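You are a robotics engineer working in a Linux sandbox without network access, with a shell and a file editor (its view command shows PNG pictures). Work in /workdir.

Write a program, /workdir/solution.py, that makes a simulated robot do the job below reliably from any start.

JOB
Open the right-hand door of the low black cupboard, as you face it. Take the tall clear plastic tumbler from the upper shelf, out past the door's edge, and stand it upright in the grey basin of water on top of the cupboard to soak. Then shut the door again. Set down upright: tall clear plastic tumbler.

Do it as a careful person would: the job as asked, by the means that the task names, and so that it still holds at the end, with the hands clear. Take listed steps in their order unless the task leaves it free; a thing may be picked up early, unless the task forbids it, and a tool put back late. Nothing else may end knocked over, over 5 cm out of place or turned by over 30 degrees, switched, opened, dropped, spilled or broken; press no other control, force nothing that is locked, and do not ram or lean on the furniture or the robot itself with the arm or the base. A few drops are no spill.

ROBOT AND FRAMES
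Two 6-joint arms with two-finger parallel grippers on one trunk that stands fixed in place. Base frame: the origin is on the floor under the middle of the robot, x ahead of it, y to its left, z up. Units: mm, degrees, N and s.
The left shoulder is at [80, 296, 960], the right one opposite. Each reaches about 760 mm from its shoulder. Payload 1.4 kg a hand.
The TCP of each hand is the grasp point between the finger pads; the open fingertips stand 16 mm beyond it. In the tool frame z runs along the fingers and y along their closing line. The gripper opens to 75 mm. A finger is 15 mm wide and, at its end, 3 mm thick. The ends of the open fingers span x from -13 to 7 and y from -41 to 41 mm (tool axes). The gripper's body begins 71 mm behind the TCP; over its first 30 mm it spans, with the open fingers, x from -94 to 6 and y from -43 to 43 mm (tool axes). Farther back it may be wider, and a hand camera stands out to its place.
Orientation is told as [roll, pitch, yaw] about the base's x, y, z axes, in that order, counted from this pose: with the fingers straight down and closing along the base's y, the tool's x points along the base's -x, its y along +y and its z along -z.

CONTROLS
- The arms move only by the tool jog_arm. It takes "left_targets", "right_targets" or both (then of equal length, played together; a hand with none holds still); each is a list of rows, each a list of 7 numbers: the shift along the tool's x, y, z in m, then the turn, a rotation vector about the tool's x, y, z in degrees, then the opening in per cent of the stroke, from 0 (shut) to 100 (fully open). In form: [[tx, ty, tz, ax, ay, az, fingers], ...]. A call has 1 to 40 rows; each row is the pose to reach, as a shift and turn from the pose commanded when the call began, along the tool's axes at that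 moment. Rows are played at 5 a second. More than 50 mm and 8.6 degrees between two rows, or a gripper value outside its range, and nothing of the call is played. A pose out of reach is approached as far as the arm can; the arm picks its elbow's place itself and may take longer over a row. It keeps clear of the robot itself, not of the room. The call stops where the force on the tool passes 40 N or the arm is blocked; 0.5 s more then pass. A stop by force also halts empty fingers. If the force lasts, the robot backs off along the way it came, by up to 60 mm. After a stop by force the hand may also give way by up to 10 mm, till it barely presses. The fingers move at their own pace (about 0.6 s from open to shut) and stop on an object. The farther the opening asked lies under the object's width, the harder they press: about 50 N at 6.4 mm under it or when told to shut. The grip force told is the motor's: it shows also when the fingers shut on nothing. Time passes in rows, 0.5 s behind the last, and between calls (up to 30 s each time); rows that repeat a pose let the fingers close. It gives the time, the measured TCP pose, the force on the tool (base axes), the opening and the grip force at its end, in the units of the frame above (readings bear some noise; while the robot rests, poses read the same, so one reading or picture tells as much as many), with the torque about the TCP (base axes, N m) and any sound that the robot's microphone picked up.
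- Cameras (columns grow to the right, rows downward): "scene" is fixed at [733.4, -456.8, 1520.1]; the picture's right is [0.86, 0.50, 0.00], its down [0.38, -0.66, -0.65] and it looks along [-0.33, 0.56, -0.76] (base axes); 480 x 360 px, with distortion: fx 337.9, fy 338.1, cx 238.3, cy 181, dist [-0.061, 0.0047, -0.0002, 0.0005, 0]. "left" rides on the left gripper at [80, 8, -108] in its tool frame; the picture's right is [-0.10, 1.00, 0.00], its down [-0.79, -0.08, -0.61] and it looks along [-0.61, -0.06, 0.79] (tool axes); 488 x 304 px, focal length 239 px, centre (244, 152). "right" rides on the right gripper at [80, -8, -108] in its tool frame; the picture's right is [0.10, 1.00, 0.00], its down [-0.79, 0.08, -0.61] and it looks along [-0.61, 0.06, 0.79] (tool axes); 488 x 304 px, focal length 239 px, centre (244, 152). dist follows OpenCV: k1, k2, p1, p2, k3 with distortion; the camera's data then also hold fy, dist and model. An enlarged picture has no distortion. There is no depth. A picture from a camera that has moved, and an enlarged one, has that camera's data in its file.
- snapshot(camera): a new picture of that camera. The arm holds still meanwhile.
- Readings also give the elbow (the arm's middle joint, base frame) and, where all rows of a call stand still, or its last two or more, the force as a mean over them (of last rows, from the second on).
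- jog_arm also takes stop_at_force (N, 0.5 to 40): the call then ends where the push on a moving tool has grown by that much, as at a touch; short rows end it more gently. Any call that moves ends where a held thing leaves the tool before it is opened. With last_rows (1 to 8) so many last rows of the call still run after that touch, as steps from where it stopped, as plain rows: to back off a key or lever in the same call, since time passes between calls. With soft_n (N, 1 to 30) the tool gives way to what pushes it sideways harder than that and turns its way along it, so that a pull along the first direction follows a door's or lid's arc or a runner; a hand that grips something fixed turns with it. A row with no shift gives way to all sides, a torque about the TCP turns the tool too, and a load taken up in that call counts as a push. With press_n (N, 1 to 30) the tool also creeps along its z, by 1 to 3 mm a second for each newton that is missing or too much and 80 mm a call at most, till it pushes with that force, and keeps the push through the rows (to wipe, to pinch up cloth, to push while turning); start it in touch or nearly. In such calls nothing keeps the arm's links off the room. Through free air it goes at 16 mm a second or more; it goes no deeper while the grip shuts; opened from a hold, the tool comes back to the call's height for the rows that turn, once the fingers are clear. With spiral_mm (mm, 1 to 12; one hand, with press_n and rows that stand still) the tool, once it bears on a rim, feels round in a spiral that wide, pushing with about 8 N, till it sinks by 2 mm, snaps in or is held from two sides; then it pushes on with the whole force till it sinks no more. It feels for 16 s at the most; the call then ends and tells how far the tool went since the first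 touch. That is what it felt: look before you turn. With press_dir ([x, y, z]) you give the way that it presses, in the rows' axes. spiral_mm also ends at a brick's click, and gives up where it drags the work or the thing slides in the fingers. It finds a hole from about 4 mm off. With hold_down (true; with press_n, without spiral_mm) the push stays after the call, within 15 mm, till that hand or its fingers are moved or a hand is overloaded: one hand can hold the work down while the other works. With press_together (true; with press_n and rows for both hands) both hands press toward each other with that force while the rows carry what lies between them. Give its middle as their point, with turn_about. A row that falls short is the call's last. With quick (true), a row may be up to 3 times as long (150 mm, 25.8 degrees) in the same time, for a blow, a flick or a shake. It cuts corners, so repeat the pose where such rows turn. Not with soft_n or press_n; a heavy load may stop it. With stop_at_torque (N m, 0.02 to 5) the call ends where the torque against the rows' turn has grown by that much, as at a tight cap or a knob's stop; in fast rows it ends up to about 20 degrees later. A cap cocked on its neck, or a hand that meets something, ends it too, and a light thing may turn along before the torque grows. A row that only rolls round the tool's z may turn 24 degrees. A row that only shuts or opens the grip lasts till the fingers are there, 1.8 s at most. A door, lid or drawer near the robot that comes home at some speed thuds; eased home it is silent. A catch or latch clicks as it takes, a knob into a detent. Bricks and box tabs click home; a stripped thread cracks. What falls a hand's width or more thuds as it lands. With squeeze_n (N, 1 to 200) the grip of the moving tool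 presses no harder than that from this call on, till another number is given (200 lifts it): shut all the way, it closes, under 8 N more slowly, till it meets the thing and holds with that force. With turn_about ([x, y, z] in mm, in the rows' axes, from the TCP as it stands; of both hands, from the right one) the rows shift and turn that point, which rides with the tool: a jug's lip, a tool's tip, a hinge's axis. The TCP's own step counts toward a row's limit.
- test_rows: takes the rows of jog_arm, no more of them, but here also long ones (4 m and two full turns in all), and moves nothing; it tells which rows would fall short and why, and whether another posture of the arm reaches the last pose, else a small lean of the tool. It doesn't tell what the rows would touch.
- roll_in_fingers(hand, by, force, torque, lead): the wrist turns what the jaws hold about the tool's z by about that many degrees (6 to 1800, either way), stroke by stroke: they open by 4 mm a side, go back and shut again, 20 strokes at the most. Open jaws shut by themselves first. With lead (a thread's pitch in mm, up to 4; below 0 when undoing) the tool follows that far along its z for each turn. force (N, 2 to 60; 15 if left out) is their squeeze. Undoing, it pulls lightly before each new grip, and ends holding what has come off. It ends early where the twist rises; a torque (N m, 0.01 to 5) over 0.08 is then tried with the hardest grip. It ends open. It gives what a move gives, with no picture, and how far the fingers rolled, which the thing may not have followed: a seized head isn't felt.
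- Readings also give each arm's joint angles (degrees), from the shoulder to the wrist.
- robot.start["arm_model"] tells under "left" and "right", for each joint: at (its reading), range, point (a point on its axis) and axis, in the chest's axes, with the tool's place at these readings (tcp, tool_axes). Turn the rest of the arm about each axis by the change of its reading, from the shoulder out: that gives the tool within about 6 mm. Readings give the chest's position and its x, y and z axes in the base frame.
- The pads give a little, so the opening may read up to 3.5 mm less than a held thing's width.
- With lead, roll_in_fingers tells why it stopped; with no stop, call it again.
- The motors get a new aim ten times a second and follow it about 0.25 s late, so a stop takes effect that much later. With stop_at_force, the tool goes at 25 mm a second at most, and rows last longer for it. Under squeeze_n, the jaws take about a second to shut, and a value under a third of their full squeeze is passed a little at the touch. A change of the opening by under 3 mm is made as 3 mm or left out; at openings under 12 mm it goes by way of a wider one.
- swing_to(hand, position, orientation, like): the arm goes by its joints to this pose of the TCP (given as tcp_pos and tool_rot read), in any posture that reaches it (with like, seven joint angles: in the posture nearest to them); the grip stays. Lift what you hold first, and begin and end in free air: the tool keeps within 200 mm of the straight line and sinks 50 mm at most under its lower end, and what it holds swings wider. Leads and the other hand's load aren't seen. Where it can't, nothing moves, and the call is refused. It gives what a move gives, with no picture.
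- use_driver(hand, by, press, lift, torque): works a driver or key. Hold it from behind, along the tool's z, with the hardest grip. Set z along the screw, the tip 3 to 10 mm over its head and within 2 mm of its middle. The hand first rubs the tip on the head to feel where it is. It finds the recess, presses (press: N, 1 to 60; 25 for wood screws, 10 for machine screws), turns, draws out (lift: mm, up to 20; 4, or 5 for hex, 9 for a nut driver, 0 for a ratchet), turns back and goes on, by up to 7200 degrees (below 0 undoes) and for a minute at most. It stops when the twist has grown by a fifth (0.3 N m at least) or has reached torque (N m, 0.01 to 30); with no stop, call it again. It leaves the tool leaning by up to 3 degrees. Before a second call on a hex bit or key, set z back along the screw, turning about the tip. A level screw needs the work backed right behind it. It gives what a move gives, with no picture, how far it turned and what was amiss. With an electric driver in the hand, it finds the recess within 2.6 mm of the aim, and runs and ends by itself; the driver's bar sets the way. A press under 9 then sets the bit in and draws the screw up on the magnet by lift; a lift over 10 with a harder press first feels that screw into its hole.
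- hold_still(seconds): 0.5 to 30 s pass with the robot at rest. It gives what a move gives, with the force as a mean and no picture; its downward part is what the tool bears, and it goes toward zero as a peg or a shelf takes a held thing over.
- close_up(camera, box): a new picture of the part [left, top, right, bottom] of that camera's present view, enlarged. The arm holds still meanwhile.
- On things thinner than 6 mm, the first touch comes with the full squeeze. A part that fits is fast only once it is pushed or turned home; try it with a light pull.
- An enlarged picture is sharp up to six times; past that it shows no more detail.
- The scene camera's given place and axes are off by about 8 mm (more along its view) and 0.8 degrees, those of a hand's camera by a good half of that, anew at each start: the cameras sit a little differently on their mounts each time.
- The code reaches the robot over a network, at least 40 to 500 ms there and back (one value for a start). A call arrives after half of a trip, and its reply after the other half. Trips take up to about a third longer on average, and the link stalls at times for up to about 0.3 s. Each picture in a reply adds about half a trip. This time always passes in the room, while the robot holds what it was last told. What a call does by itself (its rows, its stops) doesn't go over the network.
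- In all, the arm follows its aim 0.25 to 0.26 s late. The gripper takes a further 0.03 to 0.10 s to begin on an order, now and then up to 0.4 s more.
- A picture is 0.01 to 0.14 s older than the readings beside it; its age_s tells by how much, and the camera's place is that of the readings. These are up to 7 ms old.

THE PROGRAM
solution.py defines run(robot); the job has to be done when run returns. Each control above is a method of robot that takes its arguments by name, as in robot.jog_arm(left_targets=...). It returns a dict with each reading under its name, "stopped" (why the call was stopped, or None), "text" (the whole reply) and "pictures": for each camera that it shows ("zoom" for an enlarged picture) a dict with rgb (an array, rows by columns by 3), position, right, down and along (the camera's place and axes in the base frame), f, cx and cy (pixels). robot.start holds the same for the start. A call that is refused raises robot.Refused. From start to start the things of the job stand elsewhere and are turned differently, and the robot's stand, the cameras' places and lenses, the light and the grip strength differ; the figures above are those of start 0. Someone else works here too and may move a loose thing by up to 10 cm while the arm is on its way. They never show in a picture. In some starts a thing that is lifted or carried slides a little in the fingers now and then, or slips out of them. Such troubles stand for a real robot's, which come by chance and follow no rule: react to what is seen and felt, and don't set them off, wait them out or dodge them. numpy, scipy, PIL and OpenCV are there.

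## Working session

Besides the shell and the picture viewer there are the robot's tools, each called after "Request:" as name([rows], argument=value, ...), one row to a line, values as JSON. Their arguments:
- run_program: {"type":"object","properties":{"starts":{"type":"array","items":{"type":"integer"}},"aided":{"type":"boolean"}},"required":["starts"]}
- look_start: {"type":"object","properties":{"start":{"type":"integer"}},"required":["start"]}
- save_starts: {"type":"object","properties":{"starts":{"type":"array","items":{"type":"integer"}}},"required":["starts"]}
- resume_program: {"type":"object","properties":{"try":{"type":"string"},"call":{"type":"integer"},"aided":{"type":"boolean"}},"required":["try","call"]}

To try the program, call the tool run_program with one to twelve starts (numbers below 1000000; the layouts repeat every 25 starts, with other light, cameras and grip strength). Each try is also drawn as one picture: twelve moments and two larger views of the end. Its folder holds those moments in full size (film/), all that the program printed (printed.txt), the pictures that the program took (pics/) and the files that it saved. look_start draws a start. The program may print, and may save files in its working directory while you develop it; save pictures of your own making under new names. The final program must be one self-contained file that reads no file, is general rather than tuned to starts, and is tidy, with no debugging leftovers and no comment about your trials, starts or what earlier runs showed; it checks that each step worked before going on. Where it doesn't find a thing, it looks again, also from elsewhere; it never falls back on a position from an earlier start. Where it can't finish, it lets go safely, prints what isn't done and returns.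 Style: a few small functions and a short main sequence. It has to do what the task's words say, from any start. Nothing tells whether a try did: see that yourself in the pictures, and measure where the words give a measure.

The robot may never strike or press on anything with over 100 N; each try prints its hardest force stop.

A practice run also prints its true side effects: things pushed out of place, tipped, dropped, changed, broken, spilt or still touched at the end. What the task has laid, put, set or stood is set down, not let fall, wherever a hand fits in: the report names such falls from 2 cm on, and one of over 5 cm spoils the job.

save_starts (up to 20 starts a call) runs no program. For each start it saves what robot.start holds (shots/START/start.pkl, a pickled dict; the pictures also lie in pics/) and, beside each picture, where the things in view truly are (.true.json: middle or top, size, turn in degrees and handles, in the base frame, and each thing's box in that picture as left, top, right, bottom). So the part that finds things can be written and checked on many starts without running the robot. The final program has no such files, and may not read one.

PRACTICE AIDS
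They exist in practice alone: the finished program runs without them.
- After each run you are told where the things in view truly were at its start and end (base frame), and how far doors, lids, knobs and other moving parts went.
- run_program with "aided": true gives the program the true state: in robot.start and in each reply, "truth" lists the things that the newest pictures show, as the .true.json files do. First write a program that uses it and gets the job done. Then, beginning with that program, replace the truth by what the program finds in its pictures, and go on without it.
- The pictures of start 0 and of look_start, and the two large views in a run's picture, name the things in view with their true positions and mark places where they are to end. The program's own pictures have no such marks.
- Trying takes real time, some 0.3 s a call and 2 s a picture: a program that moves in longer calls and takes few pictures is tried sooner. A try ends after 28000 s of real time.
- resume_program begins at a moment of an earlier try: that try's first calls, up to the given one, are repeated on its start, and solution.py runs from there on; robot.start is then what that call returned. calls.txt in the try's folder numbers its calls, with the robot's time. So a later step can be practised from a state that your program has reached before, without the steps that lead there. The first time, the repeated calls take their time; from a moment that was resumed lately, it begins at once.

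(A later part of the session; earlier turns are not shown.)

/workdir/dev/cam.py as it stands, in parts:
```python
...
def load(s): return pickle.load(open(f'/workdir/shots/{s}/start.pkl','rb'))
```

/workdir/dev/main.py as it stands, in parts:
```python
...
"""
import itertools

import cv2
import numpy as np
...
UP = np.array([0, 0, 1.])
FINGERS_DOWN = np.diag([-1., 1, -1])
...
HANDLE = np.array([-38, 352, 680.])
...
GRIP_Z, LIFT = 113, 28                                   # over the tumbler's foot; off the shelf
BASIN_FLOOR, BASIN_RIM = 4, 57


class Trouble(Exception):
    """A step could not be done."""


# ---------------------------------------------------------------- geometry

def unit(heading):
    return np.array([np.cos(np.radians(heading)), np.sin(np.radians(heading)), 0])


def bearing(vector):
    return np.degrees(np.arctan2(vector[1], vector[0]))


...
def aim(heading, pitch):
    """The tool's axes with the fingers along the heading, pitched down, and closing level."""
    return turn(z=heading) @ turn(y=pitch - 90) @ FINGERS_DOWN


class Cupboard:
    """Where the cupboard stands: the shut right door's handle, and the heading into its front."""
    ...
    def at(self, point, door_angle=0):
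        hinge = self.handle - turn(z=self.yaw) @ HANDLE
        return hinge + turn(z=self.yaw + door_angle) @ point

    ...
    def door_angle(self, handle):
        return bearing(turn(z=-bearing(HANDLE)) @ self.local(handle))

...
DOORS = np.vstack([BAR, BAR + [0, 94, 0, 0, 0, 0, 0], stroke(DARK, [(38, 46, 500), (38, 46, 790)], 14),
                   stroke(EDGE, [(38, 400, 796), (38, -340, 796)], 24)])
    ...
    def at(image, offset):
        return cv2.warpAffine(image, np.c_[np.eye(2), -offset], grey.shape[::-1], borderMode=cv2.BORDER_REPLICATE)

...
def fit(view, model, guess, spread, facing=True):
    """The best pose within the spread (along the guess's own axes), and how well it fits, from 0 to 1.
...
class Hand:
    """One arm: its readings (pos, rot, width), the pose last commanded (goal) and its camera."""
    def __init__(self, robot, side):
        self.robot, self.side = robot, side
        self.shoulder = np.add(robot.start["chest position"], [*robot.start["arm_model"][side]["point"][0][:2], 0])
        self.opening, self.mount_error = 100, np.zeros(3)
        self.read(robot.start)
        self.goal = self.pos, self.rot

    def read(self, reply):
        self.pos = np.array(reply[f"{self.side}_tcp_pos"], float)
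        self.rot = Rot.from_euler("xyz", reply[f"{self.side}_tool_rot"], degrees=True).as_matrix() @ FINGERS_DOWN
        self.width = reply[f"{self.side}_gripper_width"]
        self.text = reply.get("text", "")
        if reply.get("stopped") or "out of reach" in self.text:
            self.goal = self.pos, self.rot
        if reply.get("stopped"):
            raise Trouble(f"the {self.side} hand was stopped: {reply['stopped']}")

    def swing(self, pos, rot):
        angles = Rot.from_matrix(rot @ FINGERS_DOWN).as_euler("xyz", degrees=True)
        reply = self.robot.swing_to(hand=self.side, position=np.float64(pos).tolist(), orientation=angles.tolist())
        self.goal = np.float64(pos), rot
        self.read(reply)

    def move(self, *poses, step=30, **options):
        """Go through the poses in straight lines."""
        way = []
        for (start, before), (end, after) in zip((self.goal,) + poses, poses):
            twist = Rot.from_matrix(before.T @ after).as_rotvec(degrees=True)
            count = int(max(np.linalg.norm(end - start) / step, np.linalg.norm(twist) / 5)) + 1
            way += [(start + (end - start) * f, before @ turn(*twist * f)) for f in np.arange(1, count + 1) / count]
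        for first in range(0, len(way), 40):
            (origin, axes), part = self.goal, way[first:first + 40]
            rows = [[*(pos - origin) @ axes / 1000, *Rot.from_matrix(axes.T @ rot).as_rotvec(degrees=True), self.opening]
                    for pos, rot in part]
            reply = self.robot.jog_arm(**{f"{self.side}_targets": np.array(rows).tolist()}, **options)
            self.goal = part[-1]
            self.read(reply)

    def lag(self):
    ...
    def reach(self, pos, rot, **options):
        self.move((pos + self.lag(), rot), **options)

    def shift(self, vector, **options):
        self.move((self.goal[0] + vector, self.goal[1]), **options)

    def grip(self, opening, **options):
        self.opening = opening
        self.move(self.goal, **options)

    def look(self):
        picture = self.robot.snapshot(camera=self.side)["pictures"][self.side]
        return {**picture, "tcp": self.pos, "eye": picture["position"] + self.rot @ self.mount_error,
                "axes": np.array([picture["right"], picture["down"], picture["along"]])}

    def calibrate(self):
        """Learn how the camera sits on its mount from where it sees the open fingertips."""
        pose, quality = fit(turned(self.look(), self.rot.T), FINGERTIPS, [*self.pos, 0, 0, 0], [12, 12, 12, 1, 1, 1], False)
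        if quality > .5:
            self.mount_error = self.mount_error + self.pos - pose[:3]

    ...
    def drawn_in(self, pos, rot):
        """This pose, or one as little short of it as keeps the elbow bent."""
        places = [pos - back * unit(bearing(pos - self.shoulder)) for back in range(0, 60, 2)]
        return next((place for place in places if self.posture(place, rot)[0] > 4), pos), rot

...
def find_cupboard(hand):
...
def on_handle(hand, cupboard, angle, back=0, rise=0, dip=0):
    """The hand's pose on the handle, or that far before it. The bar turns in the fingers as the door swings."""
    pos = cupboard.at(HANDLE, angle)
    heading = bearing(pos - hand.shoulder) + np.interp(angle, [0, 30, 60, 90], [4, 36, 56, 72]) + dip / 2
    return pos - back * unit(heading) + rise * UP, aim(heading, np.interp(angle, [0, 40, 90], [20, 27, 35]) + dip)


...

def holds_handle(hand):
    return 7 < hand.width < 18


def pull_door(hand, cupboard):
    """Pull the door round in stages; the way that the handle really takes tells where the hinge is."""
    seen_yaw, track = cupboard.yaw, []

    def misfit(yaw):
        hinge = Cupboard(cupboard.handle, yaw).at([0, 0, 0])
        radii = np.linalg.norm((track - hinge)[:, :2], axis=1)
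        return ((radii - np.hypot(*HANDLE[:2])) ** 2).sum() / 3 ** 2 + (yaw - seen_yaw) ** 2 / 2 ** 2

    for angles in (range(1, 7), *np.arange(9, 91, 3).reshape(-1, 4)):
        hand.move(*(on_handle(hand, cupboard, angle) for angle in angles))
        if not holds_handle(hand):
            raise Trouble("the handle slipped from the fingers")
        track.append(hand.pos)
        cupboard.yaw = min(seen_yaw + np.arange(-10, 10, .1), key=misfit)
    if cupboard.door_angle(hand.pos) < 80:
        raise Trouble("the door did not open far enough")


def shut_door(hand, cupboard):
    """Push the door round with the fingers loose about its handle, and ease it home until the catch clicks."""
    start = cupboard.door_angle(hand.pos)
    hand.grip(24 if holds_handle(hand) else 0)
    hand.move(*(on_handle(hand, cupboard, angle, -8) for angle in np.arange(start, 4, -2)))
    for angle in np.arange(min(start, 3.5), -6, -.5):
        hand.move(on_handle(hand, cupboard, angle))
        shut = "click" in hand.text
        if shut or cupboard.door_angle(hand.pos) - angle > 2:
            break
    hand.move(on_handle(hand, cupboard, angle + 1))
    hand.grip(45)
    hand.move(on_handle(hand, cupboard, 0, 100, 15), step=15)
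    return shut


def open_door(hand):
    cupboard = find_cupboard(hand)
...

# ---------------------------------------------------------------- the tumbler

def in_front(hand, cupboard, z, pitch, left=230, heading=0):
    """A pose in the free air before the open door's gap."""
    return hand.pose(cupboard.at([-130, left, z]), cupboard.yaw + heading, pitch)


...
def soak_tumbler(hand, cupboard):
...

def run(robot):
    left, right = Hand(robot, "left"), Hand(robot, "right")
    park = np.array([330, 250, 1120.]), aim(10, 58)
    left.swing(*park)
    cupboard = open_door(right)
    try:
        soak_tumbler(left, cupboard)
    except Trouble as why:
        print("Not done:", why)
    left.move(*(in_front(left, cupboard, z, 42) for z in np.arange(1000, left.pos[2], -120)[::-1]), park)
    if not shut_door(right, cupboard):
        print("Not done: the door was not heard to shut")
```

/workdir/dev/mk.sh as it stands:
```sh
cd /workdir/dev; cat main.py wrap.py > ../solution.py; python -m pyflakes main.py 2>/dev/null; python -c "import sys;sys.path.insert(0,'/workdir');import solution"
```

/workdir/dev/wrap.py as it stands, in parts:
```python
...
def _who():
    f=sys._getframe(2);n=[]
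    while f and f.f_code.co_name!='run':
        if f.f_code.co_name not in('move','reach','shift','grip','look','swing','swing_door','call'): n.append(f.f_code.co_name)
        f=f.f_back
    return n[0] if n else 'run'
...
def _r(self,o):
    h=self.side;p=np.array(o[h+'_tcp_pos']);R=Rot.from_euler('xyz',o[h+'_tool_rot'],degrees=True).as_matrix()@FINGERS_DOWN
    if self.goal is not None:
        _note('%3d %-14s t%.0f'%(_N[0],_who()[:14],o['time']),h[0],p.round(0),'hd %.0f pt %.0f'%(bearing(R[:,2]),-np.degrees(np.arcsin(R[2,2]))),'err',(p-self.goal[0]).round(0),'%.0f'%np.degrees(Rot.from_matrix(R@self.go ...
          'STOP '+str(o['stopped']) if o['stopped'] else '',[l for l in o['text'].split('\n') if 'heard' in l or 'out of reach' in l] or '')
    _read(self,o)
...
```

```bash
cd /workdir; ls runs | tail -20; for d in runs/018*; do echo == $d; ls $d; cat $d/depth.txt; cat $d/notes.txt | cut -c1-260; done
```

```text
012_start0
013_start9
014_start16
014_start6
014_start7
014_start9
015_start29
015_start33
015_start35
015_start39
015_start40
015_start41
015_start44
015_start49
016_start41
017_start20
018_start35
018_start39
018_start41
018_start45
== runs/018_start35
calls.txt
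depth.txt
film
film.png
log.pkl
notes.txt
pics
printed.txt
solution.py
grip angle 0 q 0.86 bar ahead of tcp [np.float64(1.4)] w 25.4
open angle 89 q 0.90 bar ahead of tcp [np.float64(5.7)] w 22.5
  1 _run           t1 l [ 329.  250. 1122.] hd 9 pt 58 err [-1.  0.  2.] 0 F [-0.  2.  1.] w 75.0  
  2 find_cupboard  t2 r [331. -69. 920.] hd 65 pt 47 err [ 1.  1. -0.] 1 F [1. 1. 2.] w 75.0  
    fit find_cupboard ['DOORS'] q 0.66 [348.7 255.3   9.7  47.1  -1.9   0.6] -guess [-121.   26.   10.]
  4 grip_handle    t6 r [307. 106. 744.] hd 74 pt 35 err [ 1. -4.  4.] 0 F [-2. -4.  5.] w 75.0  
    fit calibrate ['FINGERTIPS'] q 0.84 [313.5 108.4 734.7  -0.1  -0.1   0. ] -guess [ 7.  2. -9.]
    fit grip_handle ['DOORS'] q 0.77 [344.3 264.6   5.3  45.2  -3.3   1.1] -guess [-4.  9.  5.]
  7 grip_handle    t9 r [317. 192. 690.] hd 71 pt 26 err [ 1. -2.  4.] 0 F [-2. -4.  4.] w 75.0  
    fit grip_handle ['DOORS'] q 0.68 [345.4 266.9   9.2  45.   -2.7   0.6] -guess [1. 2. 9.]
  9 grip_handle    t11 r [332. 234. 679.] hd 67 pt 20 err [ 1. -2.  3.] 0 F [-2. -5.  6.] w 45.0  
 10 grip_handle    t12 r [332. 235. 679.] hd 67 pt 20 err [ 1. -2.  3.] 0 F [-0. -3.  3.] w 45.0  
 11 grip_handle    t13 r [346. 268. 683.] hd 67 pt 19 err [ 2. -1.  6.] 1 F [-2. -6.  5.] w 45.0  
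 12 grip_handle    t14 r [346. 267. 682.] hd 67 pt 20 err [ 2. -1.  5.] 0 F [-3. -4.  4.] w 22.4  
 13 grip_handle    t15 r [349. 275. 682.] hd 67 pt 19 err [3. 0. 7.] 1 F [-2. -6.  4.] w 22.4  
 14 grip_handle    t16 r [350. 275. 682.] hd 67 pt 19 err [ 4. -0.  6.] 1 F [-1. -4.  4.] w 11.3  
    fit _depth [] q 0.86 [353.8 290.3   1.8  67.1  -1.6   0.1] -guess [ 4. 16.  0.]
 16 pull_door      t18 r [333. 247. 682.] hd 73 pt 20 err [4. 3. 2.] 2 F [ 2.  6. -5.] w 11.2  
 17 pull_door      t20 r [298. 181. 680.] hd 86 pt 22 err [1. 4. 0.] 1 F [ 1.  4. -5.] w 11.2  
 18 pull_door      t21 r [277. 108. 678.] hd 98 pt 25 err [-1.  2. -2.] 1 F [ 0.  3. -5.] w 11.2  
 19 pull_door      t23 r [274.  33. 676.] hd 101 pt 27 err [-2.  0. -4.] 1 F [ 0.  3. -3.] w 11.1  
 20 pull_door      t24 r [286. -40. 674.] hd 101 pt 30 err [-0.  0. -6.] 1 F [ 0.  2. -8.] w 11.1  
 21 pull_door      t25 r [ 316. -111.  672.] hd 96 pt 32 err [ 1. -1. -8.] 2 F [ 2.  1. -8.] w 10.9  
 22 pull_door      t27 r [ 352. -168.  671.] hd 90 pt 34 err [-3.  2. -9.] 5 F [ -2.  -1. -12.] w 11.1  
 23 pull_door      t29 r [ 396. -220.  671.] hd 86 pt 35 err [-12.   2.  -9.] 6 F [-10.  -2.  -6.] w 12.7  
    fit _depth [] q 0.90 [ 398.7 -228.9   -9.1   86.2   -0.3    0.1] -guess [ 3. -9.  0.]
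 25 shut_door      t30 r [ 396. -222.  672.] hd 86 pt 35 err [-12.   1.  -8.] 2 F [-4. -1. -0.] w 18.7  
 26 shut_door      t33 r [ 352. -173.  673.] hd 90 pt 35 err [  36. -401.   -7.] 16 F [-1. -0. -0.] w 17.7 STOP stopped in row 6 (right hand): the held thing left the tool; the commanded pose is now the measured one 
== runs/018_start39
calls.txt
depth.txt
film
film.png
log.pkl
notes.txt
pics
printed.txt
solution.py
grip angle 0 q 0.89 bar ahead of tcp [np.float64(38.5)] w 18.9
open angle 89 q 0.89 bar ahead of tcp [np.float64(13.4)] w 20.6
  1 _run           t1 l [ 332.  249. 1119.] hd 9 pt 58 err [ 2. -1. -1.] 1 F [-1.  1. -2.] w 75.0  
  2 find_cupboard  t2 r [330. -69. 918.] hd 65 pt 47 err [-0.  1. -2.] 1 F [4. 3. 1.] w 75.0  
    fit find_cupboard ['DOORS'] q 0.69 [375.8 289.5   4.4  46.4  -4.2   1.5] -guess [-94.  60.   4.]
  4 grip_handle    t6 r [332. 144. 745.] hd 73 pt 35 err [-1. -1.  3.] 0 F [-3. -5.  4.] w 75.0  
    fit calibrate ['FINGERTIPS'] q 0.85 [338.6 143.7 741.2   0.    0.    0. ] -guess [ 7. -0. -4.]
    fit grip_handle ['DOORS'] q 0.79 [376.4 303.6   7.2  46.4  -4.4   0.8] -guess [ 1. 14.  7.]
  7 grip_handle    t9 r [352. 227. 690.] hd 70 pt 26 err [ 2. -3.  3.] 0 F [-3. -5.  4.] w 75.0  
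    fit grip_handle ['DOORS'] q 0.62 [377.2 300.4  13.1  45.1  -3.   -0.1] -guess [ 1. -3. 13.]
  9 grip_handle    t11 r [363. 268. 681.] hd 66 pt 20 err [ 2. -3.  4.] 0 F [-3. -8.  7.] w 45.0  
 10 grip_handle    t12 r [363. 269. 682.] hd 66 pt 20 err [ 3. -2.  5.] 0 F [-2. -4.  3.] w 45.0  
 11 grip_handle    t13 r [377. 303. 683.] hd 66 pt 19 err [3. 1. 8.] 1 F [ -5. -11.   7.] w 45.0  
 12 grip_handle    t14 r [378. 304. 684.] hd 66 pt 19 err [3. 2. 9.] 1 F [-2. -7.  6.] w 25.0  
 13 grip_handle    t15 r [379. 307. 678.] hd 66 pt 19 err [2. 2. 8.] 1 F [ -4. -10.   7.] w 22.0  
 14 grip_handle    t16 r [382. 305. 677.] hd 65 pt 20 err [ 5. -1.  6.] 1 F [-4. -8.  4.] w 11.9  
    fit _depth [] q 0.89 [388.8 323.6  -3.   65.1  -1.5   0. ] -guess [ 6. 19.  0.]
 16 pull_door      t19 r [364. 274. 678.] hd 71 pt 20 err [ 3.  0. -2.] 2 F [ 3.  6. -5.] w 11.8  
 17 pull_door      t20 r [331. 207. 677.] hd 85 pt 23 err [ 1. -1. -3.] 0 F [ 1.  2. -4.] w 11.9  
 18 pull_door      t21 r [312. 135. 675.] hd 96 pt 25 err [-1.  0. -5.] 1 F [-2.  1. -1.] w 11.9  
 19 pull_door      t23 r [309.  61. 674.] hd 99 pt 27 err [-2. -0. -6.] 2 F [ 0.  3. -8.] w 11.7  
 20 pull_door      t24 r [321. -10. 673.] hd 100 pt 29 err [-2.  1. -7.] 2 F [-0.  3. -5.] w 11.9  
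 21 pull_door      t26 r [349. -78. 672.] hd 96 pt 32 err [-2.  2. -8.] 3 F [ 1. -0. -8.] w 11.7  
 22 pull_door      t27 r [ 391. -145.  671.] hd 91 pt 35 err [-1. -4. -9.] 3 F [-2.  1. -5.] w 11.8  
 23 pull_door      t28 r [ 434. -193.  670.] hd 89 pt 36 err [ -9.  -0. -10.] 4 F [-7. -0. -3.] w 11.9  
    fit _depth [] q 0.89 [ 437.4 -196.2   -9.6   88.6   -1.1    0.2] -guess [ 3. -4.  0.]
 25 shut_door      t30 r [ 433. -193.  673.] hd 89 pt 36 err [-11.  -1.  -7.] 1 F [-1.  0. -4.] w 17.9  
 26 shut_door      t38 r [349. 255. 685.] hd 78 pt 22 err [2. 0. 5.] 0 F [-3. -7.  6.] w 17.9  
 27 shut_door      t39 r [373. 288. 688.] hd 71 pt 20 err [6. 1. 8.] 1 F [ -5. -10.   7.] w 17.9  ['heard: click']
 28 shut_door      t40 r [373. 289. 688.] hd 70 pt 20 err [4. 2. 8.] 1 F [-1. -2.  3.] w 17.9  
 29 shut_door      t41 r [375. 290. 686.] hd 69 pt 20 err [3. 0. 6.] 1 F [-0. -1.  1.] w 17.9  
 30 shut_door      t42 r [376. 293. 687.] hd 69 pt 20 err [3. 1. 7.] 1 F [ -4. -10.   7.] w 17.9  
 31 shut_door      t42 r [378. 296. 688.] hd 68 pt 20 err [3. 2. 8.] 1 F [1. 2. 0.] w 17.9  
 32 shut_door      t43 r [380. 299. 687.] hd 68 pt 19 err [3. 2. 7.] 1 F [-3. -6.  4.] w 17.9  
 33 shut_door      t44 r [381. 301. 688.] hd 67 pt 19 err [2. 2. 8.] 1 F [-3. -7.  4.] w 17.9  
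 34 shut_door      t45 r [383. 304. 688.] hd 67 pt 19 err [3. 2. 8.] 1 F [ -6. -10.   6.] w 17.9  
 35 shut_door      t46 r [385. 305. 687.] hd 66 pt 19 err [3. 1. 7.] 1 F [-4. -8.  7.] w 17.9  
 36 shut_door      t46 r [387. 308. 687.] hd 66 pt 19 err [2. 1. 7.] 1 F [-4. -8.  5.] w 17.9  
 37 shut_door      t47 r [388. 311. 688.] hd 66 pt 19 err [2. 2. 8.] 1 F [-3. -8.  4.] w 17.9  
 38 shut_door      t48 r [390. 313. 688.] hd 66 pt 19 err [2. 1. 8.] 1 F [-4. -8.  5.] w 17.9  
 39 shut_door      t49 r [392. 316. 688.] hd 66 pt 19 err [2. 2. 8.] 1 F [ -5. -10.   6.] w 17.9  
 40 shut_door      t49 r [393. 318. 686.] hd 66 pt 19 err [1. 1. 6.] 1 F [ -6. -11.   7.] w 17.9  
 41 shut_door      t50 r [395. 320. 686.] hd 66 pt 20 err [1. 1. 6.] 0 F [ -7. -11.   7.] w 17.8  
 42 shut_door      t51 r [396. 320. 684.] hd 66 pt 21 err [-0. -1.  5.] 1 F [-10. -16.  10.] w 17.8  
 43 shut_door      t52 r [395. 322. 683.] hd 66 pt 22 err [-3. -2.  3.] 2 F [ 2.  3. -1.] w 17.9 STOP stopped in row 1 (right hand): the force on the tool passed its limit at 40 N (the readings are from after the stop); the commanded pose is now the measured o
== runs/018_start41
calls.txt
depth.txt
film
film.png
log.pkl
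notes.txt
pics
printed.txt
solution.py
grip angle 0 q 0.87 bar ahead of tcp [np.float64(38.9)] w 19.3
open angle 89 q 0.60 bar ahead of tcp [np.float64(-5.0)] w 24.6
  1 _run           t1 l [ 328.  251. 1123.] hd 10 pt 57 err [-2.  1.  3.] 1 F [0. 2. 1.] w 75.1  
  2 find_cupboard  t2 r [331. -70. 919.] hd 65 pt 47 err [ 1.  0. -1.] 1 F [-1.  2. -1.] w 75.1  
    fit find_cupboard ['DOORS'] q 0.74 [347.7 325.2   7.4  44.4  -0.7   0.3] -guess [-122.   96.    7.]
  4 grip_handle    t6 r [313. 178. 743.] hd 77 pt 35 err [ 0. -1.  2.] 0 F [-3. -5.  3.] w 75.1  
    fit calibrate ['FINGERTIPS'] q 0.88 [321.9 183.3 734.6   0.    0.2   0.1] -guess [ 9.  6. -8.]
    fit grip_handle ['DOORS'] q 0.79 [346.9 339.1   5.7  44.1  -1.9   0.1] -guess [-1. 14.  6.]
  7 grip_handle    t9 r [325. 262. 691.] hd 73 pt 26 err [ 2. -2.  3.] 0 F [-4. -7.  6.] w 75.1  
    fit grip_handle ['DOORS'] q 0.62 [345.7 338.6   6.2  43.8  -2.6  -0.5] -guess [-1. -1.  6.]
  9 grip_handle    t12 r [333. 310. 684.] hd 70 pt 19 err [1. 2. 7.] 1 F [-3. -7.  6.] w 44.9  
 10 grip_handle    t12 r [333. 310. 684.] hd 70 pt 19 err [1. 2. 7.] 1 F [-2. -5.  4.] w 44.9  
 11 grip_handle    t14 r [346. 338. 682.] hd 70 pt 19 err [2. 2. 9.] 1 F [ -5. -14.   8.] w 44.9  
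 12 grip_handle    t15 r [346. 339. 681.] hd 70 pt 19 err [2. 2. 8.] 1 F [ -5. -10.   6.] w 24.9  
 13 grip_handle    t16 r [349. 345. 681.] hd 70 pt 19 err [3. 2. 9.] 1 F [ -7. -15.   8.] w 22.0  
 14 grip_handle    t17 r [348. 346. 682.] hd 70 pt 19 err [ 2.  3. 10.] 1 F [-4. -9.  6.] w 11.6  
    fit _depth [] q 0.87 [350.5 366.7   1.9  70.1  -2.5   0.1] -guess [ 3. 21.  0.]
 16 pull_door      t20 r [329. 318. 682.] hd 76 pt 20 err [4. 2. 2.] 2 F [ 4.  9. -5.] w 11.6  
 17 pull_door      t21 r [295. 252. 679.] hd 89 pt 22 err [ 4.  2. -1.] 1 F [ 2.  4. -3.] w 11.6  
 18 pull_door      t22 r [276. 179. 677.] hd 101 pt 25 err [ 1.  1. -3.] 1 F [ 2.  4. -6.] w 11.6  
 19 pull_door      t24 r [273. 105. 674.] hd 105 pt 28 err [ 1.  1. -6.] 1 F [ 1.  3. -6.] w 11.3  
 20 pull_door      t25 r [287.  28. 672.] hd 107 pt 31 err [ 2. -3. -8.] 2 F [ 1.  1. -4.] w 11.3  
 21 pull_door      t27 r [315. -40. 670.] hd 104 pt 32 err [  2.  -2. -10.] 1 F [ 1.  2. -7.] w 11.0  
 22 pull_door      t28 r [ 356. -103.  668.] hd 99 pt 35 err [  2.  -3. -12.] 3 F [ 0.  2. -7.] w 11.0  
 23 pull_door      t30 r [ 399. -149.  668.] hd 97 pt 36 err [ -9.   2. -12.] 5 F [-6.  1. -5.] w 11.6  
    fit _depth [] q 0.60 [ 394.9 -127.9  -11.6   96.7   -4.5   -0.2] -guess [-4. 22.  0.]
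 25 shut_door      t31 r [ 401. -153.  671.] hd 96 pt 36 err [-6. -2. -9.] 1 F [-2.  1. -1.] w 17.7  
 26 shut_door      t40 r [313. 298. 687.] hd 83 pt 21 err [1. 1. 7.] 1 F [-4. -9.  8.] w 17.7  
 27 shut_door      t41 r [340. 331. 692.] hd 75 pt 20 err [ 8.  2. 12.] 1 F [ -5. -10.   6.] w 17.7  ['heard: click']
 28 shut_door      t42 r [340. 331. 692.] hd 74 pt 20 err [ 5.  3. 12.] 1 F [2. 3. 0.] w 17.7  
 29 shut_door      t43 r [340. 332. 690.] hd 73 pt 20 err [ 4.  1. 10.] 1 F [-2. -7.  4.] w 17.7  
 30 shut_door      t44 r [341. 335. 689.] hd 73 pt 20 err [3. 1. 9.] 1 F [ -6. -13.   9.] w 17.7  
 31 shut_door      t44 r [342. 338. 689.] hd 72 pt 20 err [2. 2. 9.] 1 F [-2. -7.  3.] w 17.7  
 32 shut_door      t46 r [344. 342. 689.] hd 72 pt 20 err [2. 3. 9.] 1 F [ 2.  1. -1.] w 17.7  
 33 shut_door      t46 r [346. 343. 688.] hd 71 pt 19 err [2. 2. 8.] 1 F [-5. -9.  5.] w 17.7  
 34 shut_door      t47 r [347. 345. 687.] hd 71 pt 19 err [1. 1. 7.] 1 F [-2. -6.  2.] w 17.7  
 35 shut_door      t48 r [350. 348. 688.] hd 70 pt 19 err [2. 2. 8.] 1 F [ -5. -11.   7.] w 17.7  
 36 shut_door      t49 r [351. 351. 688.] hd 70 pt 19 err [1. 2. 8.] 1 F [-4. -8.  5.] w 17.7  
 37 shut_door      t50 r [352. 353. 687.] hd 70 pt 19 err [1. 2. 7.] 1 F [-4. -9.  6.] w 17.7  
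 38 shut_door      t50 r [354. 355. 688.] hd 70 pt 19 err [1. 2. 8.] 1 F [ -4. -10.   5.] w 17.7  
 39 shut_door      t51 r [356. 357. 688.] hd 70 pt 19 err [0. 2. 8.] 1 F [-3. -8.  5.] w 17.7  
 40 shut_door      t52 r [359. 359. 696.] hd 70 pt 21 err [ 1.  1. 16.] 1 F [-4. -9.  7.] w 17.4 STOP stopped in row 1 (right hand): the arm was blocked (forearm on the robot's body); the commanded pose is now the measured one 
== runs/018_start45
calls.txt
depth.txt
film
film.png
log.pkl
notes.txt
pics
printed.txt
solution.py
grip angle 0 q 0.92 bar ahead of tcp [np.float64(19.1)] w 19.6
open angle 90 q 0.91 bar ahead of tcp [np.float64(28.0)] w 17.3
  1 _run           t1 l [ 330.  249. 1125.] hd 9 pt 57 err [-0. -1.  5.] 1 F [-0. -1.  3.] w 75.0  
  2 find_cupboard  t2 r [331. -68. 920.] hd 65 pt 47 err [ 1.  2. -0.] 1 F [5. 3. 1.] w 75.0  
    fit find_cupboard ['DOORS'] q 0.70 [507.6 193.8   3.1  44.7   0.3  -1.7] -guess [ 38. -35.   3.]
  4 grip_handle    t6 r [430.  60. 743.] hd 60 pt 35 err [ 0. -3.  2.] 0 F [-3. -4.  5.] w 75.0  
    fit calibrate ['FINGERTIPS'] q 0.80 [427.2  59.  748.    0.1   0.   -0. ] -guess [-3. -1.  5.]
    fit grip_handle ['DOORS'] q 0.70 [494.1 188.5  -4.8  42.7  -1.4  -0.4] -guess [-13.  -5.  -5.]
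  7 grip_handle    t9 r [450. 124. 692.] hd 55 pt 26 err [ 1. -2.  4.] 0 F [-4. -5.  5.] w 75.0  
    fit grip_handle ['DOORS'] q 0.63 [496.4 195.1  -3.2  44.5  -1.   -0.5] -guess [ 2.  7. -3.]
  9 grip_handle    t11 r [475. 168. 680.] hd 53 pt 20 err [ 1. -1.  4.] 0 F [-4. -5.  6.] w 45.0  
 10 grip_handle    t12 r [475. 168. 680.] hd 53 pt 20 err [ 1. -1.  4.] 0 F [-2. -3.  4.] w 45.0  
 11 grip_handle    t13 r [498. 197. 682.] hd 53 pt 19 err [2. 1. 6.] 1 F [-7. -7.  6.] w 45.0  
 12 grip_handle    t14 r [498. 196. 681.] hd 53 pt 20 err [2. 0. 5.] 0 F [-6. -7.  6.] w 22.0  
 13 grip_handle    t15 r [501. 202. 683.] hd 53 pt 19 err [3. 1. 8.] 1 F [-8. -9.  6.] w 22.0  
 14 grip_handle    t16 r [500. 202. 681.] hd 53 pt 19 err [2. 2. 6.] 1 F [-3. -4.  4.] w 11.3  
    fit _depth [] q 0.92 [497.  199.7   1.1  52.8  -0.1  -0. ] -guess [-3. -2.  0.]
 16 pull_door      t19 r [480. 176. 681.] hd 58 pt 20 err [3. 3. 1.] 2 F [ 5.  5. -4.] w 11.3  
 17 pull_door      t20 r [446. 107. 679.] hd 69 pt 23 err [ 3. -0. -1.] 1 F [ 0.  1. -1.] w 11.3  
 18 pull_door      t22 r [426.  36. 678.] hd 78 pt 25 err [ 0.  1. -2.] 0 F [ 2.  2. -6.] w 11.3  
 19 pull_door      t23 r [423. -39. 677.] hd 79 pt 27 err [ 1.  0. -3.] 0 F [ 3.  2. -5.] w 11.3  
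 20 pull_door      t24 r [ 434. -111.  676.] hd 79 pt 29 err [-1.  2. -4.] 0 F [-0.  2. -2.] w 11.2  
 21 pull_door      t26 r [ 460. -180.  676.] hd 76 pt 32 err [-1.  1. -4.] 1 F [ 0.  2. -4.] w 11.1  
 22 pull_door      t28 r [ 492. -235.  676.] hd 75 pt 32 err [-10.   8.  -4.] 3 F [-7.  1.  1.] w 12.0  
 23 pull_door      t29 r [ 546. -298.  676.] hd 73 pt 34 err [-7. -3. -4.] 2 F [-13.   1.   3.] w 12.5  
    fit _depth [] q 0.91 [ 549.  -291.    -4.    72.8   -0.3    0. ] -guess [3. 7. 0.]
 25 shut_door      t31 r [ 546. -298.  676.] hd 73 pt 34 err [-7. -3. -4.] 2 F [ 3. -1. -1.] w 18.1  
 26 shut_door      t40 r [466. 148. 686.] hd 64 pt 22 err [ 2. -1.  6.] 0 F [-4. -5.  6.] w 18.1  
 27 shut_door      t41 r [486. 180. 689.] hd 58 pt 20 err [ 2. -0.  9.] 1 F [-4. -5.  5.] w 18.1  ['heard: click']
 28 shut_door      t42 r [489. 185. 687.] hd 57 pt 20 err [ 2. -0.  7.] 1 F [-5. -8.  6.] w 18.1  
 29 shut_door      t43 r [491. 188. 688.] hd 56 pt 20 err [2. 0. 8.] 1 F [-3. -4.  4.] w 18.1  
 30 shut_door      t44 r [493. 190. 687.] hd 55 pt 19 err [2. 1. 7.] 1 F [-6. -8.  6.] w 18.1  
 31 shut_door      t44 r [495. 193. 687.] hd 55 pt 20 err [2. 0. 7.] 1 F [-1. -1.  4.] w 18.1  
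 32 shut_door      t45 r [496. 195. 687.] hd 54 pt 19 err [2. 0. 7.] 1 F [-3. -5.  3.] w 18.1  
 33 shut_door      t46 r [499. 197. 688.] hd 54 pt 19 err [ 2. -0.  8.] 1 F [-3. -4.  4.] w 18.1  
 34 shut_door      t47 r [500. 200. 686.] hd 53 pt 19 err [2. 0. 6.] 1 F [-6. -7.  5.] w 18.1  
 35 shut_door      t47 r [502. 202. 687.] hd 53 pt 19 err [ 2. -0.  7.] 1 F [-5. -7.  5.] w 18.1  
 36 shut_door      t48 r [505. 205. 688.] hd 53 pt 19 err [3. 1. 8.] 1 F [-4. -5.  4.] w 18.1  
 37 shut_door      t49 r [506. 208. 688.] hd 53 pt 19 err [2. 1. 8.] 1 F [-4. -6.  4.] w 18.1  
 38 shut_door      t50 r [508. 210. 688.] hd 53 pt 19 err [2. 1. 8.] 1 F [-4. -5.  5.] w 18.1  
 39 shut_door      t50 r [511. 212. 688.] hd 53 pt 19 err [3. 1. 8.] 1 F [-7. -7.  5.] w 18.1  
 40 shut_door      t51 r [511. 213. 688.] hd 53 pt 20 err [ 1. -1.  8.] 0 F [-18. -19.  14.] w 17.9  
 41 shut_door      t52 r [511. 212. 689.] hd 53 pt 20 err [-1. -4.  9.] 0 F [-3. -3.  1.] w 17.9 STOP stopped in row 1 (right hand): the force on the tool passed its limit at 46 N (the readings are from after the stop); the commanded pose is now the measured o
```

```bash
cd /workdir; sed -n 292,328p dev/main.py; cat dev/rep.py; cat runs/018_start41/printed.txt; cat runs/018_start41/calls.txt | tail -5 | cut -c1-300
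```

```text
        """This pose, or one as little short of it as keeps the elbow bent."""
        places = [pos - back * unit(bearing(pos - self.shoulder)) for back in range(0, 60, 2)]
        return next((place for place in places if self.posture(place, rot)[0] > 4), pos), rot

    def body(self, pos, rot):
        """Points and radii that stand for the forearm, wrist, camera and open fingers."""
        fingers = [np.linspace([0, 40 * s, 16], [x, 61 * s, -62], 14) for s in (1, -1) for x in (7, -25, -60, -90)]
        points = np.vstack([self.posture(pos, rot)[1], pos + np.vstack([[-44, 0, -120], [88, 8, -120], *fingers]) @ rot.T])
        return points, np.pad([57] * 12 + [38] * 4 + [18], (0, len(points) - 17))


# ---------------------------------------------------------------- the door

def find_cupboard(hand):
    for pos, heading in (((330, -70, 920), 65), ((300, -130, 960), 50), ((280, -200, 960), 20), ((280, -200, 960), -20)):
        hand.swing(pos, aim(heading, 47))
        ahead = pos + 330 * unit(heading)
        pose, quality = fit(hand.look(), DOORS, [*ahead[:2], 0, bearing(ahead), 0, 0], [220, 250, 15, 40, 8, 8], False)
        if quality > .42:
            return Cupboard(pose, pose[3])
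    raise Trouble("the cupboard's doors were not seen")


def on_handle(hand, cupboard, angle, back=0, rise=0, dip=0):
    """The hand's pose on the handle, or that far before it. The bar turns in the fingers as the door swings."""
    pos = cupboard.at(HANDLE, angle)
    heading = bearing(pos - hand.shoulder) + np.interp(angle, [0, 30, 60, 90], [4, 36, 56, 72]) + dip / 2
    return pos - back * unit(heading) + rise * UP, aim(heading, np.interp(angle, [0, 40, 90], [20, 27, 35]) + dip)


def grip_handle(hand, cupboard):
    """Close in on the shut door's handle, looking on the way, and take it; the cupboard's place is refined."""
    hand.opening = 100
    for back, rise, dip in ((150, 60, 15), (80, 10, 6)):
        hand.reach(*on_handle(hand, cupboard, 0, back, rise, dip))
        if back > 100:
            hand.calibrate()
"""compact report of runs"""
import sys,glob,pickle,re,numpy as np
np.set_printoptions(suppress=True,precision=0,linewidth=220)
for pat in sys.argv[1:]:
  for r in sorted(glob.glob('/workdir/runs/'+pat),key=lambda r:(r.split('/')[-1][:3],int(r.split('start')[-1]))):
    L=pickle.load(open(r+'/log.pkl','rb'));N=open(r+'/notes.txt').read().split('\n')
    q={}
    for k,o in L:
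        if k=='fit': q.setdefault(o['who'][:6]+o['name'][0],[]).append('%.0f'%(100*o['q']))
    print(r.split('/')[-1],' '.join(k+':'+','.join(v) for k,v in q.items()))
    for l in N:
        if 'plan' in l or 'STOP' in l or 'out of' in l or 'thud' in l: print('     ',re.sub(' +',' ',l)[:220])
    seen=[]
    for k,o in L:
        if k=='fit' and o['truth'] and o['who'] in('find_basin','find_tumbler','close_in','find_cupboard'):
            for t in o['truth']:
                if t['name']=='tall tumbler' and t['centre'][2]<700 and (not seen or np.abs(np.subtract(seen[-1][1],t['centre'])).max()>2): seen.append((o['n'],t['centre']))
    if seen: print('      tumbler',seen)
    w=[o['left_gripper_width'] for k,o in L if k=='jog_arm' and 40<o['left_gripper_width']<70]
    if w: print('      width %.1f..%.1f'%(min(w),max(w)),'stems',[round(o['view']['tcp'][2]-o['pose'][2]) for k,o in L if k=='fit' and o['who']=='held_tumbler'],'tilts',[o['pose'][4:].round().tolist() for k,o in L if k=='fit' and o['who']=='held_tumbler'])
    p=open(r+'/printed.txt').read().strip()
    if p: print('      PRINTED',p[-300:])
~~~~~^^^^^^^^^
  File "solution.py", line 371, in shut_door
    hand.move(on_handle(hand, cupboard, angle))
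    ~~~~~~~~~^^^^^^^^^^^^^^^^^^^^^^^^^^^^^^^^^^
  File "solution.py", line 238, in move
    self.read(reply)
    ~~~~~~~~~^^^^^^^
  File "solution.py", line 594, in _r
    _read(self,o)
    ~~~~~^^^^^^^^
  File "solution.py", line 217, in read
    raise Trouble(f"the {self.side} hand was stopped: {reply['stopped']}")
<run_path>.Trouble: the right hand was stopped: stopped in row 1 (right hand): the arm was blocked (forearm on the robot's body); the commanded pose is now the measured one

36 48.8 s jog_arm
37 49.6 s jog_arm
38 50.5 s jog_arm
39 51.3 s jog_arm
40 52.3 s jog_arm
```

View /workdir/runs/018_start41/film.png

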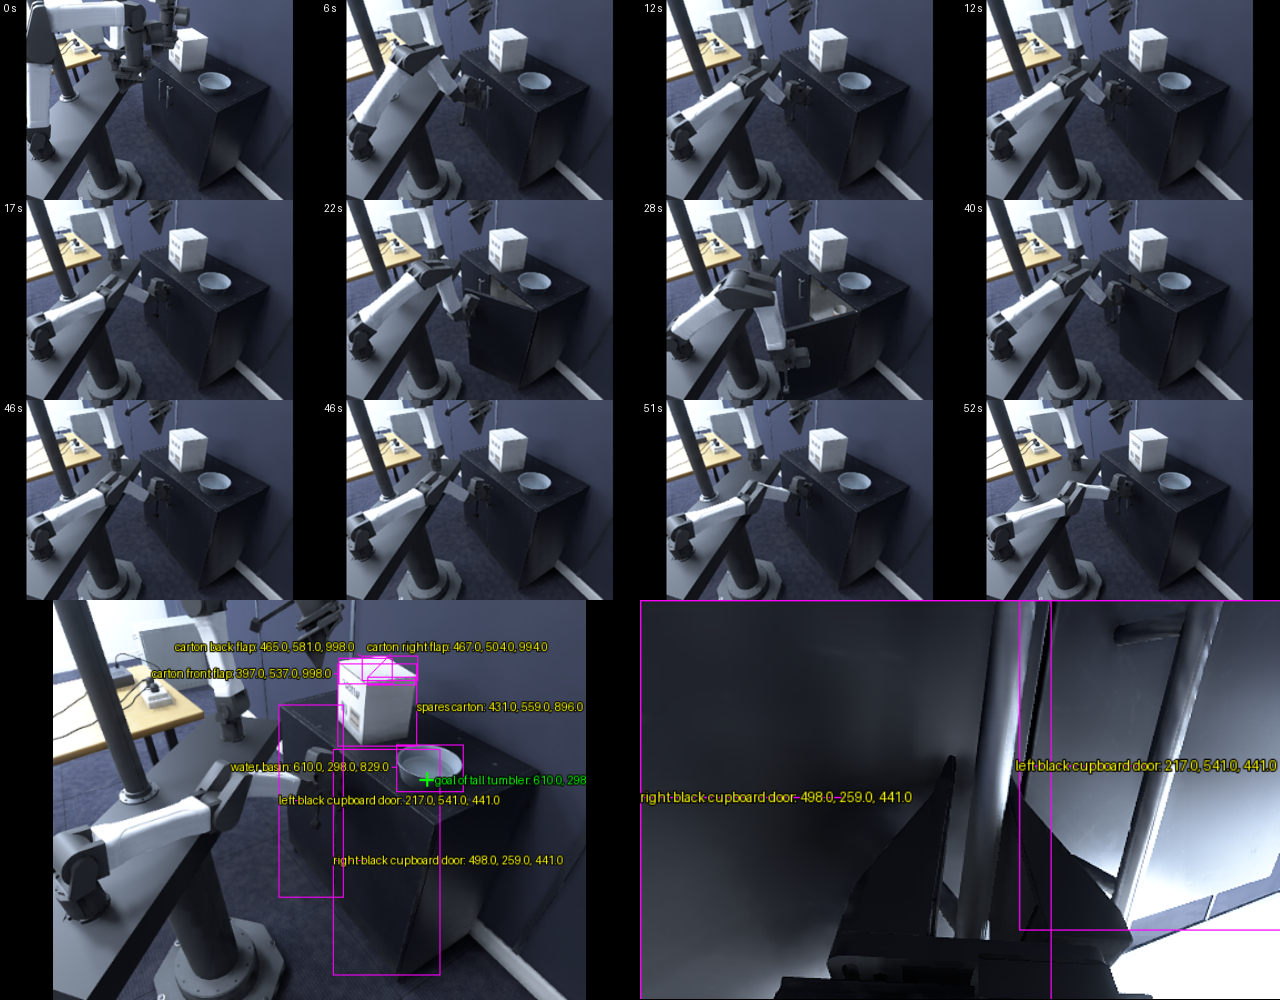

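```bash
cd /workdir/dev; cp main.py main_v2.py; python - <<'E'
s=open('main.py').read()
a=s.index('def grip_handle');b=s.index('# ---------------------------------------------------------------- the tumbler')
new='''def holds_handle(hand):
    return 7 < hand.width < 18


def grip_handle(hand, cupboard):
    """Close in on the shut door's handle, looking on the way, and take it; the cupboard's place is refined."""
    hand.opening = 100
    for back, rise, dip in ((150, 60, 15), (80, 10, 6)):
        hand.reach(*on_handle(hand, cupboard, 0, back, rise, dip))
        if back > 100:
            hand.calibrate()
        pose, quality = fit(hand.look(), DOORS, [*cupboard.handle[:2], 0, cupboard.yaw, 0, 0], [45, 45, 20, 8, 9, 9], False)
        if quality < .35:
            return False
        cupboard.handle[:2], cupboard.yaw = pose[:2], (cupboard.yaw + pose[3]) / 2
    hand.opening = 60
    for back, opening in ((35, 60), (0, 30), (-7, 0)):
        hand.reach(*on_handle(hand, cupboard, 0, back), step=12)
        hand.grip(opening, squeeze_n=30)
    cupboard.handle[:2] = hand.pos[:2]
    return holds_handle(hand)


def leave_handle(hand):
    hand.grip(45)
    hand.shift(-100 * unit(bearing(hand.rot[:, 2])) + 15 * UP, step=15)


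def take_handle(hand):
    for _ in range(3):
        cupboard = find_cupboard(hand)
        with suppress(Trouble):
            if grip_handle(hand, cupboard):
                return cupboard
        leave_handle(hand)
    raise Trouble("the door's handle could not be gripped")


def pull_door(hand, cupboard):
    """Pull the door round in stages; the way that the handle really takes tells where the hinge is."""
    seen_yaw, track = cupboard.yaw, []

    def misfit(yaw):
        hinge = Cupboard(cupboard.handle, yaw).at([0, 0, 0])
        radii = np.linalg.norm((track - hinge)[:, :2], axis=1)
        return ((radii - np.hypot(*HANDLE[:2])) ** 2).sum() / 3 ** 2 + (yaw - seen_yaw) ** 2 / 2 ** 2

    for angles in (range(1, 7), *np.arange(9, 91, 3).reshape(-1, 4)):
        with suppress(Trouble):
            hand.move(*(on_handle(hand, cupboard, angle) for angle in angles))
        if not holds_handle(hand):
            hand.grip(45)
            hand.shift(30 * unit(bearing(hand.rot[:, 2])), step=10)
            hand.grip(0)
        if not holds_handle(hand) or cupboard.door_angle(hand.pos) < angles[0] - 6:
            raise Trouble("the door could not be pulled open")
        track.append(hand.pos)
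        cupboard.yaw = min(seen_yaw + np.arange(-10, 10, .1), key=misfit)


def shut_door(hand, cupboard):
    """Push the door round with the fingers loose about its handle, and ease it home until the catch clicks."""
    hand.grip(40)
    hand.grip(24)
    hand.heard, start = "", cupboard.door_angle(hand.pos)
    with suppress(Trouble):
        hand.move(*(on_handle(hand, cupboard, angle, -8) for angle in np.arange(start, 10, -2)))
        for angle in np.arange(min(start, 9), -4, -.7):
            if "click" in hand.heard:
                break
            hand.move(hand.drawn_in(*on_handle(hand, cupboard, angle, -8 * (angle > 0))), stop_at_force=25)
    leave_handle(hand)
    if "click" not in hand.heard:
        raise Trouble("the door was not heard to shut")


'''
s=s[:a]+new+s[b:]
s=s.replace('import itertools\n','import itertools\nfrom contextlib import suppress\n')
open('main.py','w').write(s)
E
python - <<'E'
import pickle
L=pickle.load(open('/workdir/runs/018_start41/log.pkl','rb'))
for k,o in L:
    if k=='jog_arm' and 'heard' in o['text']: print(o['text']);print(o.keys())
E
```

```text
time: 41.1
left_tcp_pos: [329.3, 250.0, 1120.4]
left_tool_rot: [-0.2, -32.0, 9.9]
left_ft_force: [-0.7, 0.4, 0.1]
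left_torque: [0.04, 0.0, -0.01]
left_gripper_width: 75.1
left_grasp_force: 0.1
left_joint angles: [14.9, -10.1, 0.0, 83.1, 77.4, 102.7, 21.4]
left_elbow: [33.9, 306.9, 1220.0]
right_tcp_pos: [339.9, 330.9, 692.2]
right_tool_rot: [-1.7, -70.3, 76.8]
right_ft_force: [-4.7, -10.2, 5.8]
right_torque: [0.05, -0.03, 0.02]
right_gripper_width: 17.7
right_grasp_force: 0.0
right_joint angles: [63.8, 87.4, 0.0, 54.9, -32.3, 79.5, -4.4]
right_elbow: [185.1, -44.9, 972.0]
right joints allow a turn about the tool's z of: [120.0, -110.0]
chest position: [-0.1, -0.0, 959.9]
chest axes: [[1.0, 0.0, 0.0], [0.0, 1.0, 0.0], [0.0, 0.0, 1.0]]
heard: click
dict_keys(['stopped', 'text', 'time', 'left_tcp_pos', 'left_tool_rot', 'left_ft_force', 'left_torque', 'left_gripper_width', 'left_grasp_force', 'left_joint angles', 'left_elbow', 'right_tcp_pos', 'right_tool_rot', 'right_ft_force', 'right_torque', 'right_gripper_width', 'right_grasp_force', 'right_joint angles', 'right_elbow', "right joints allow a turn about the tool's z of", 'chest position', 'chest axes', 'heard', 'truth'])
```

```bash
cd /workdir/dev; python - <<'E'
s=open('main.py').read()
s=s.replace("from contextlib import suppress\n","from contextlib import contextmanager, suppress\n")
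s=s.replace('''    """A step could not be done."""
''','''    """A step could not be done."""


@contextmanager
def attempt(task):
    try:
        yield
    except Trouble as why:
        print(f"Not done: {task} ({why})")
''')
s=s.replace('''        self.opening, self.mount_error = 100, np.zeros(3)
''','''        self.opening, self.mount_error, self.heard = 100, np.zeros(3), ""
''')
s=s.replace('''        self.text = reply.get("text", "")
        if reply.get("stopped") or "out of reach" in self.text:
''','''        self.heard += str(reply.get("heard", ""))
        if reply.get("stopped") or "out of reach" in reply.get("text", ""):
''')
s=s.replace('''    def swing(self, pos, rot):
        angles = Rot.from_matrix(rot @ FINGERS_DOWN).as_euler("xyz", degrees=True)
        reply = self.robot.swing_to(hand=self.side, position=np.float64(pos).tolist(), orientation=angles.tolist())
        self.goal = np.float64(pos), rot
        self.read(reply)
''','''    def command(self, goal, control, **arguments):
        try:
            reply = control(**arguments)
        except self.robot.Refused as why:
            raise Trouble(f"a move of the {self.side} hand was refused: {why}")
        self.goal = goal
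        self.read(reply)

    def swing(self, pos, rot):
        angles = Rot.from_matrix(rot @ FINGERS_DOWN).as_euler("xyz", degrees=True)
        self.command((np.float64(pos), rot), self.robot.swing_to, hand=self.side, position=list(pos), orientation=angles.tolist())
''')
s=s.replace('''            reply = self.robot.jog_arm(**{f"{self.side}_targets": np.array(rows).tolist()}, **options)
            self.goal = part[-1]
            self.read(reply)
''','''            self.command(part[-1], self.robot.jog_arm, **{f"{self.side}_targets": np.array(rows).tolist()}, **options)
''')
s=s.replace('''stop_at_force=25)
    leave_handle(hand)
''','''stop_at_force=25)
''')
a=s.index('def run(robot)')
s=s[:a]+'''def park(hand, cupboard):
    hand.move(*(in_front(hand, cupboard, z, 42) for z in np.arange(1000, hand.pos[2], -120)[::-1]), (PARKED, aim(10, 58)))


def run(robot):
    left, right = Hand(robot, "left"), Hand(robot, "right")
    with attempt("the job"):
        left.swing(PARKED, aim(10, 58))
        cupboard = take_handle(right)
        with attempt("standing the tumbler in the basin"):
            pull_door(right, cupboard)
            soak_tumbler(left, cupboard)
        with attempt("shutting the door"):
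            park(left, cupboard)
            shut_door(right, cupboard)
        leave_handle(right)
'''
s=s.replace('''BASIN_FLOOR, BASIN_RIM = 4, 57
''','''BASIN_FLOOR, BASIN_RIM = 4, 57
PARKED = np.array([330, 250, 1120.])                     # the left hand, clear of the door and the right arm
''')
s=s.replace("position=list(pos),","position=np.float64(pos).tolist(),\n                    ")
open('main.py','w').write(s)
w=open('wrap.py').read()
w=w.replace("'swing_door','call')","'swing_door','call','command')")
w=w.replace("if 'heard' in l or 'out of reach' in l]","if 'heard' in l or 'out of reach' in l or 'leant' in l]")
open('wrap.py','w').write(w)
r=open('rep.py').read()
r=r.replace("or 'thud' in l","or 'thud' in l or 'leant' in l")
r=r.replace("    p=open(r+'/printed","    c=[l for l in N if 'shut_door' in l]\n    if c: print('      shut calls',len(c),'click at',[i for i,l in enumerate(c) if 'click' in l])\n    p=open(r+'/printed")
open('rep.py','w').write(r)
E
grep -n -A4 "def swing" main.py; sh mk.sh
```

```text
237:    def swing(self, pos, rot):
238-        angles = Rot.from_matrix(rot @ FINGERS_DOWN).as_euler("xyz", degrees=True)
239-        self.command((np.float64(pos), rot), self.robot.swing_to, hand=self.side, position=np.float64(pos).tolist(),
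240-                     orientation=angles.tolist())
241-
```

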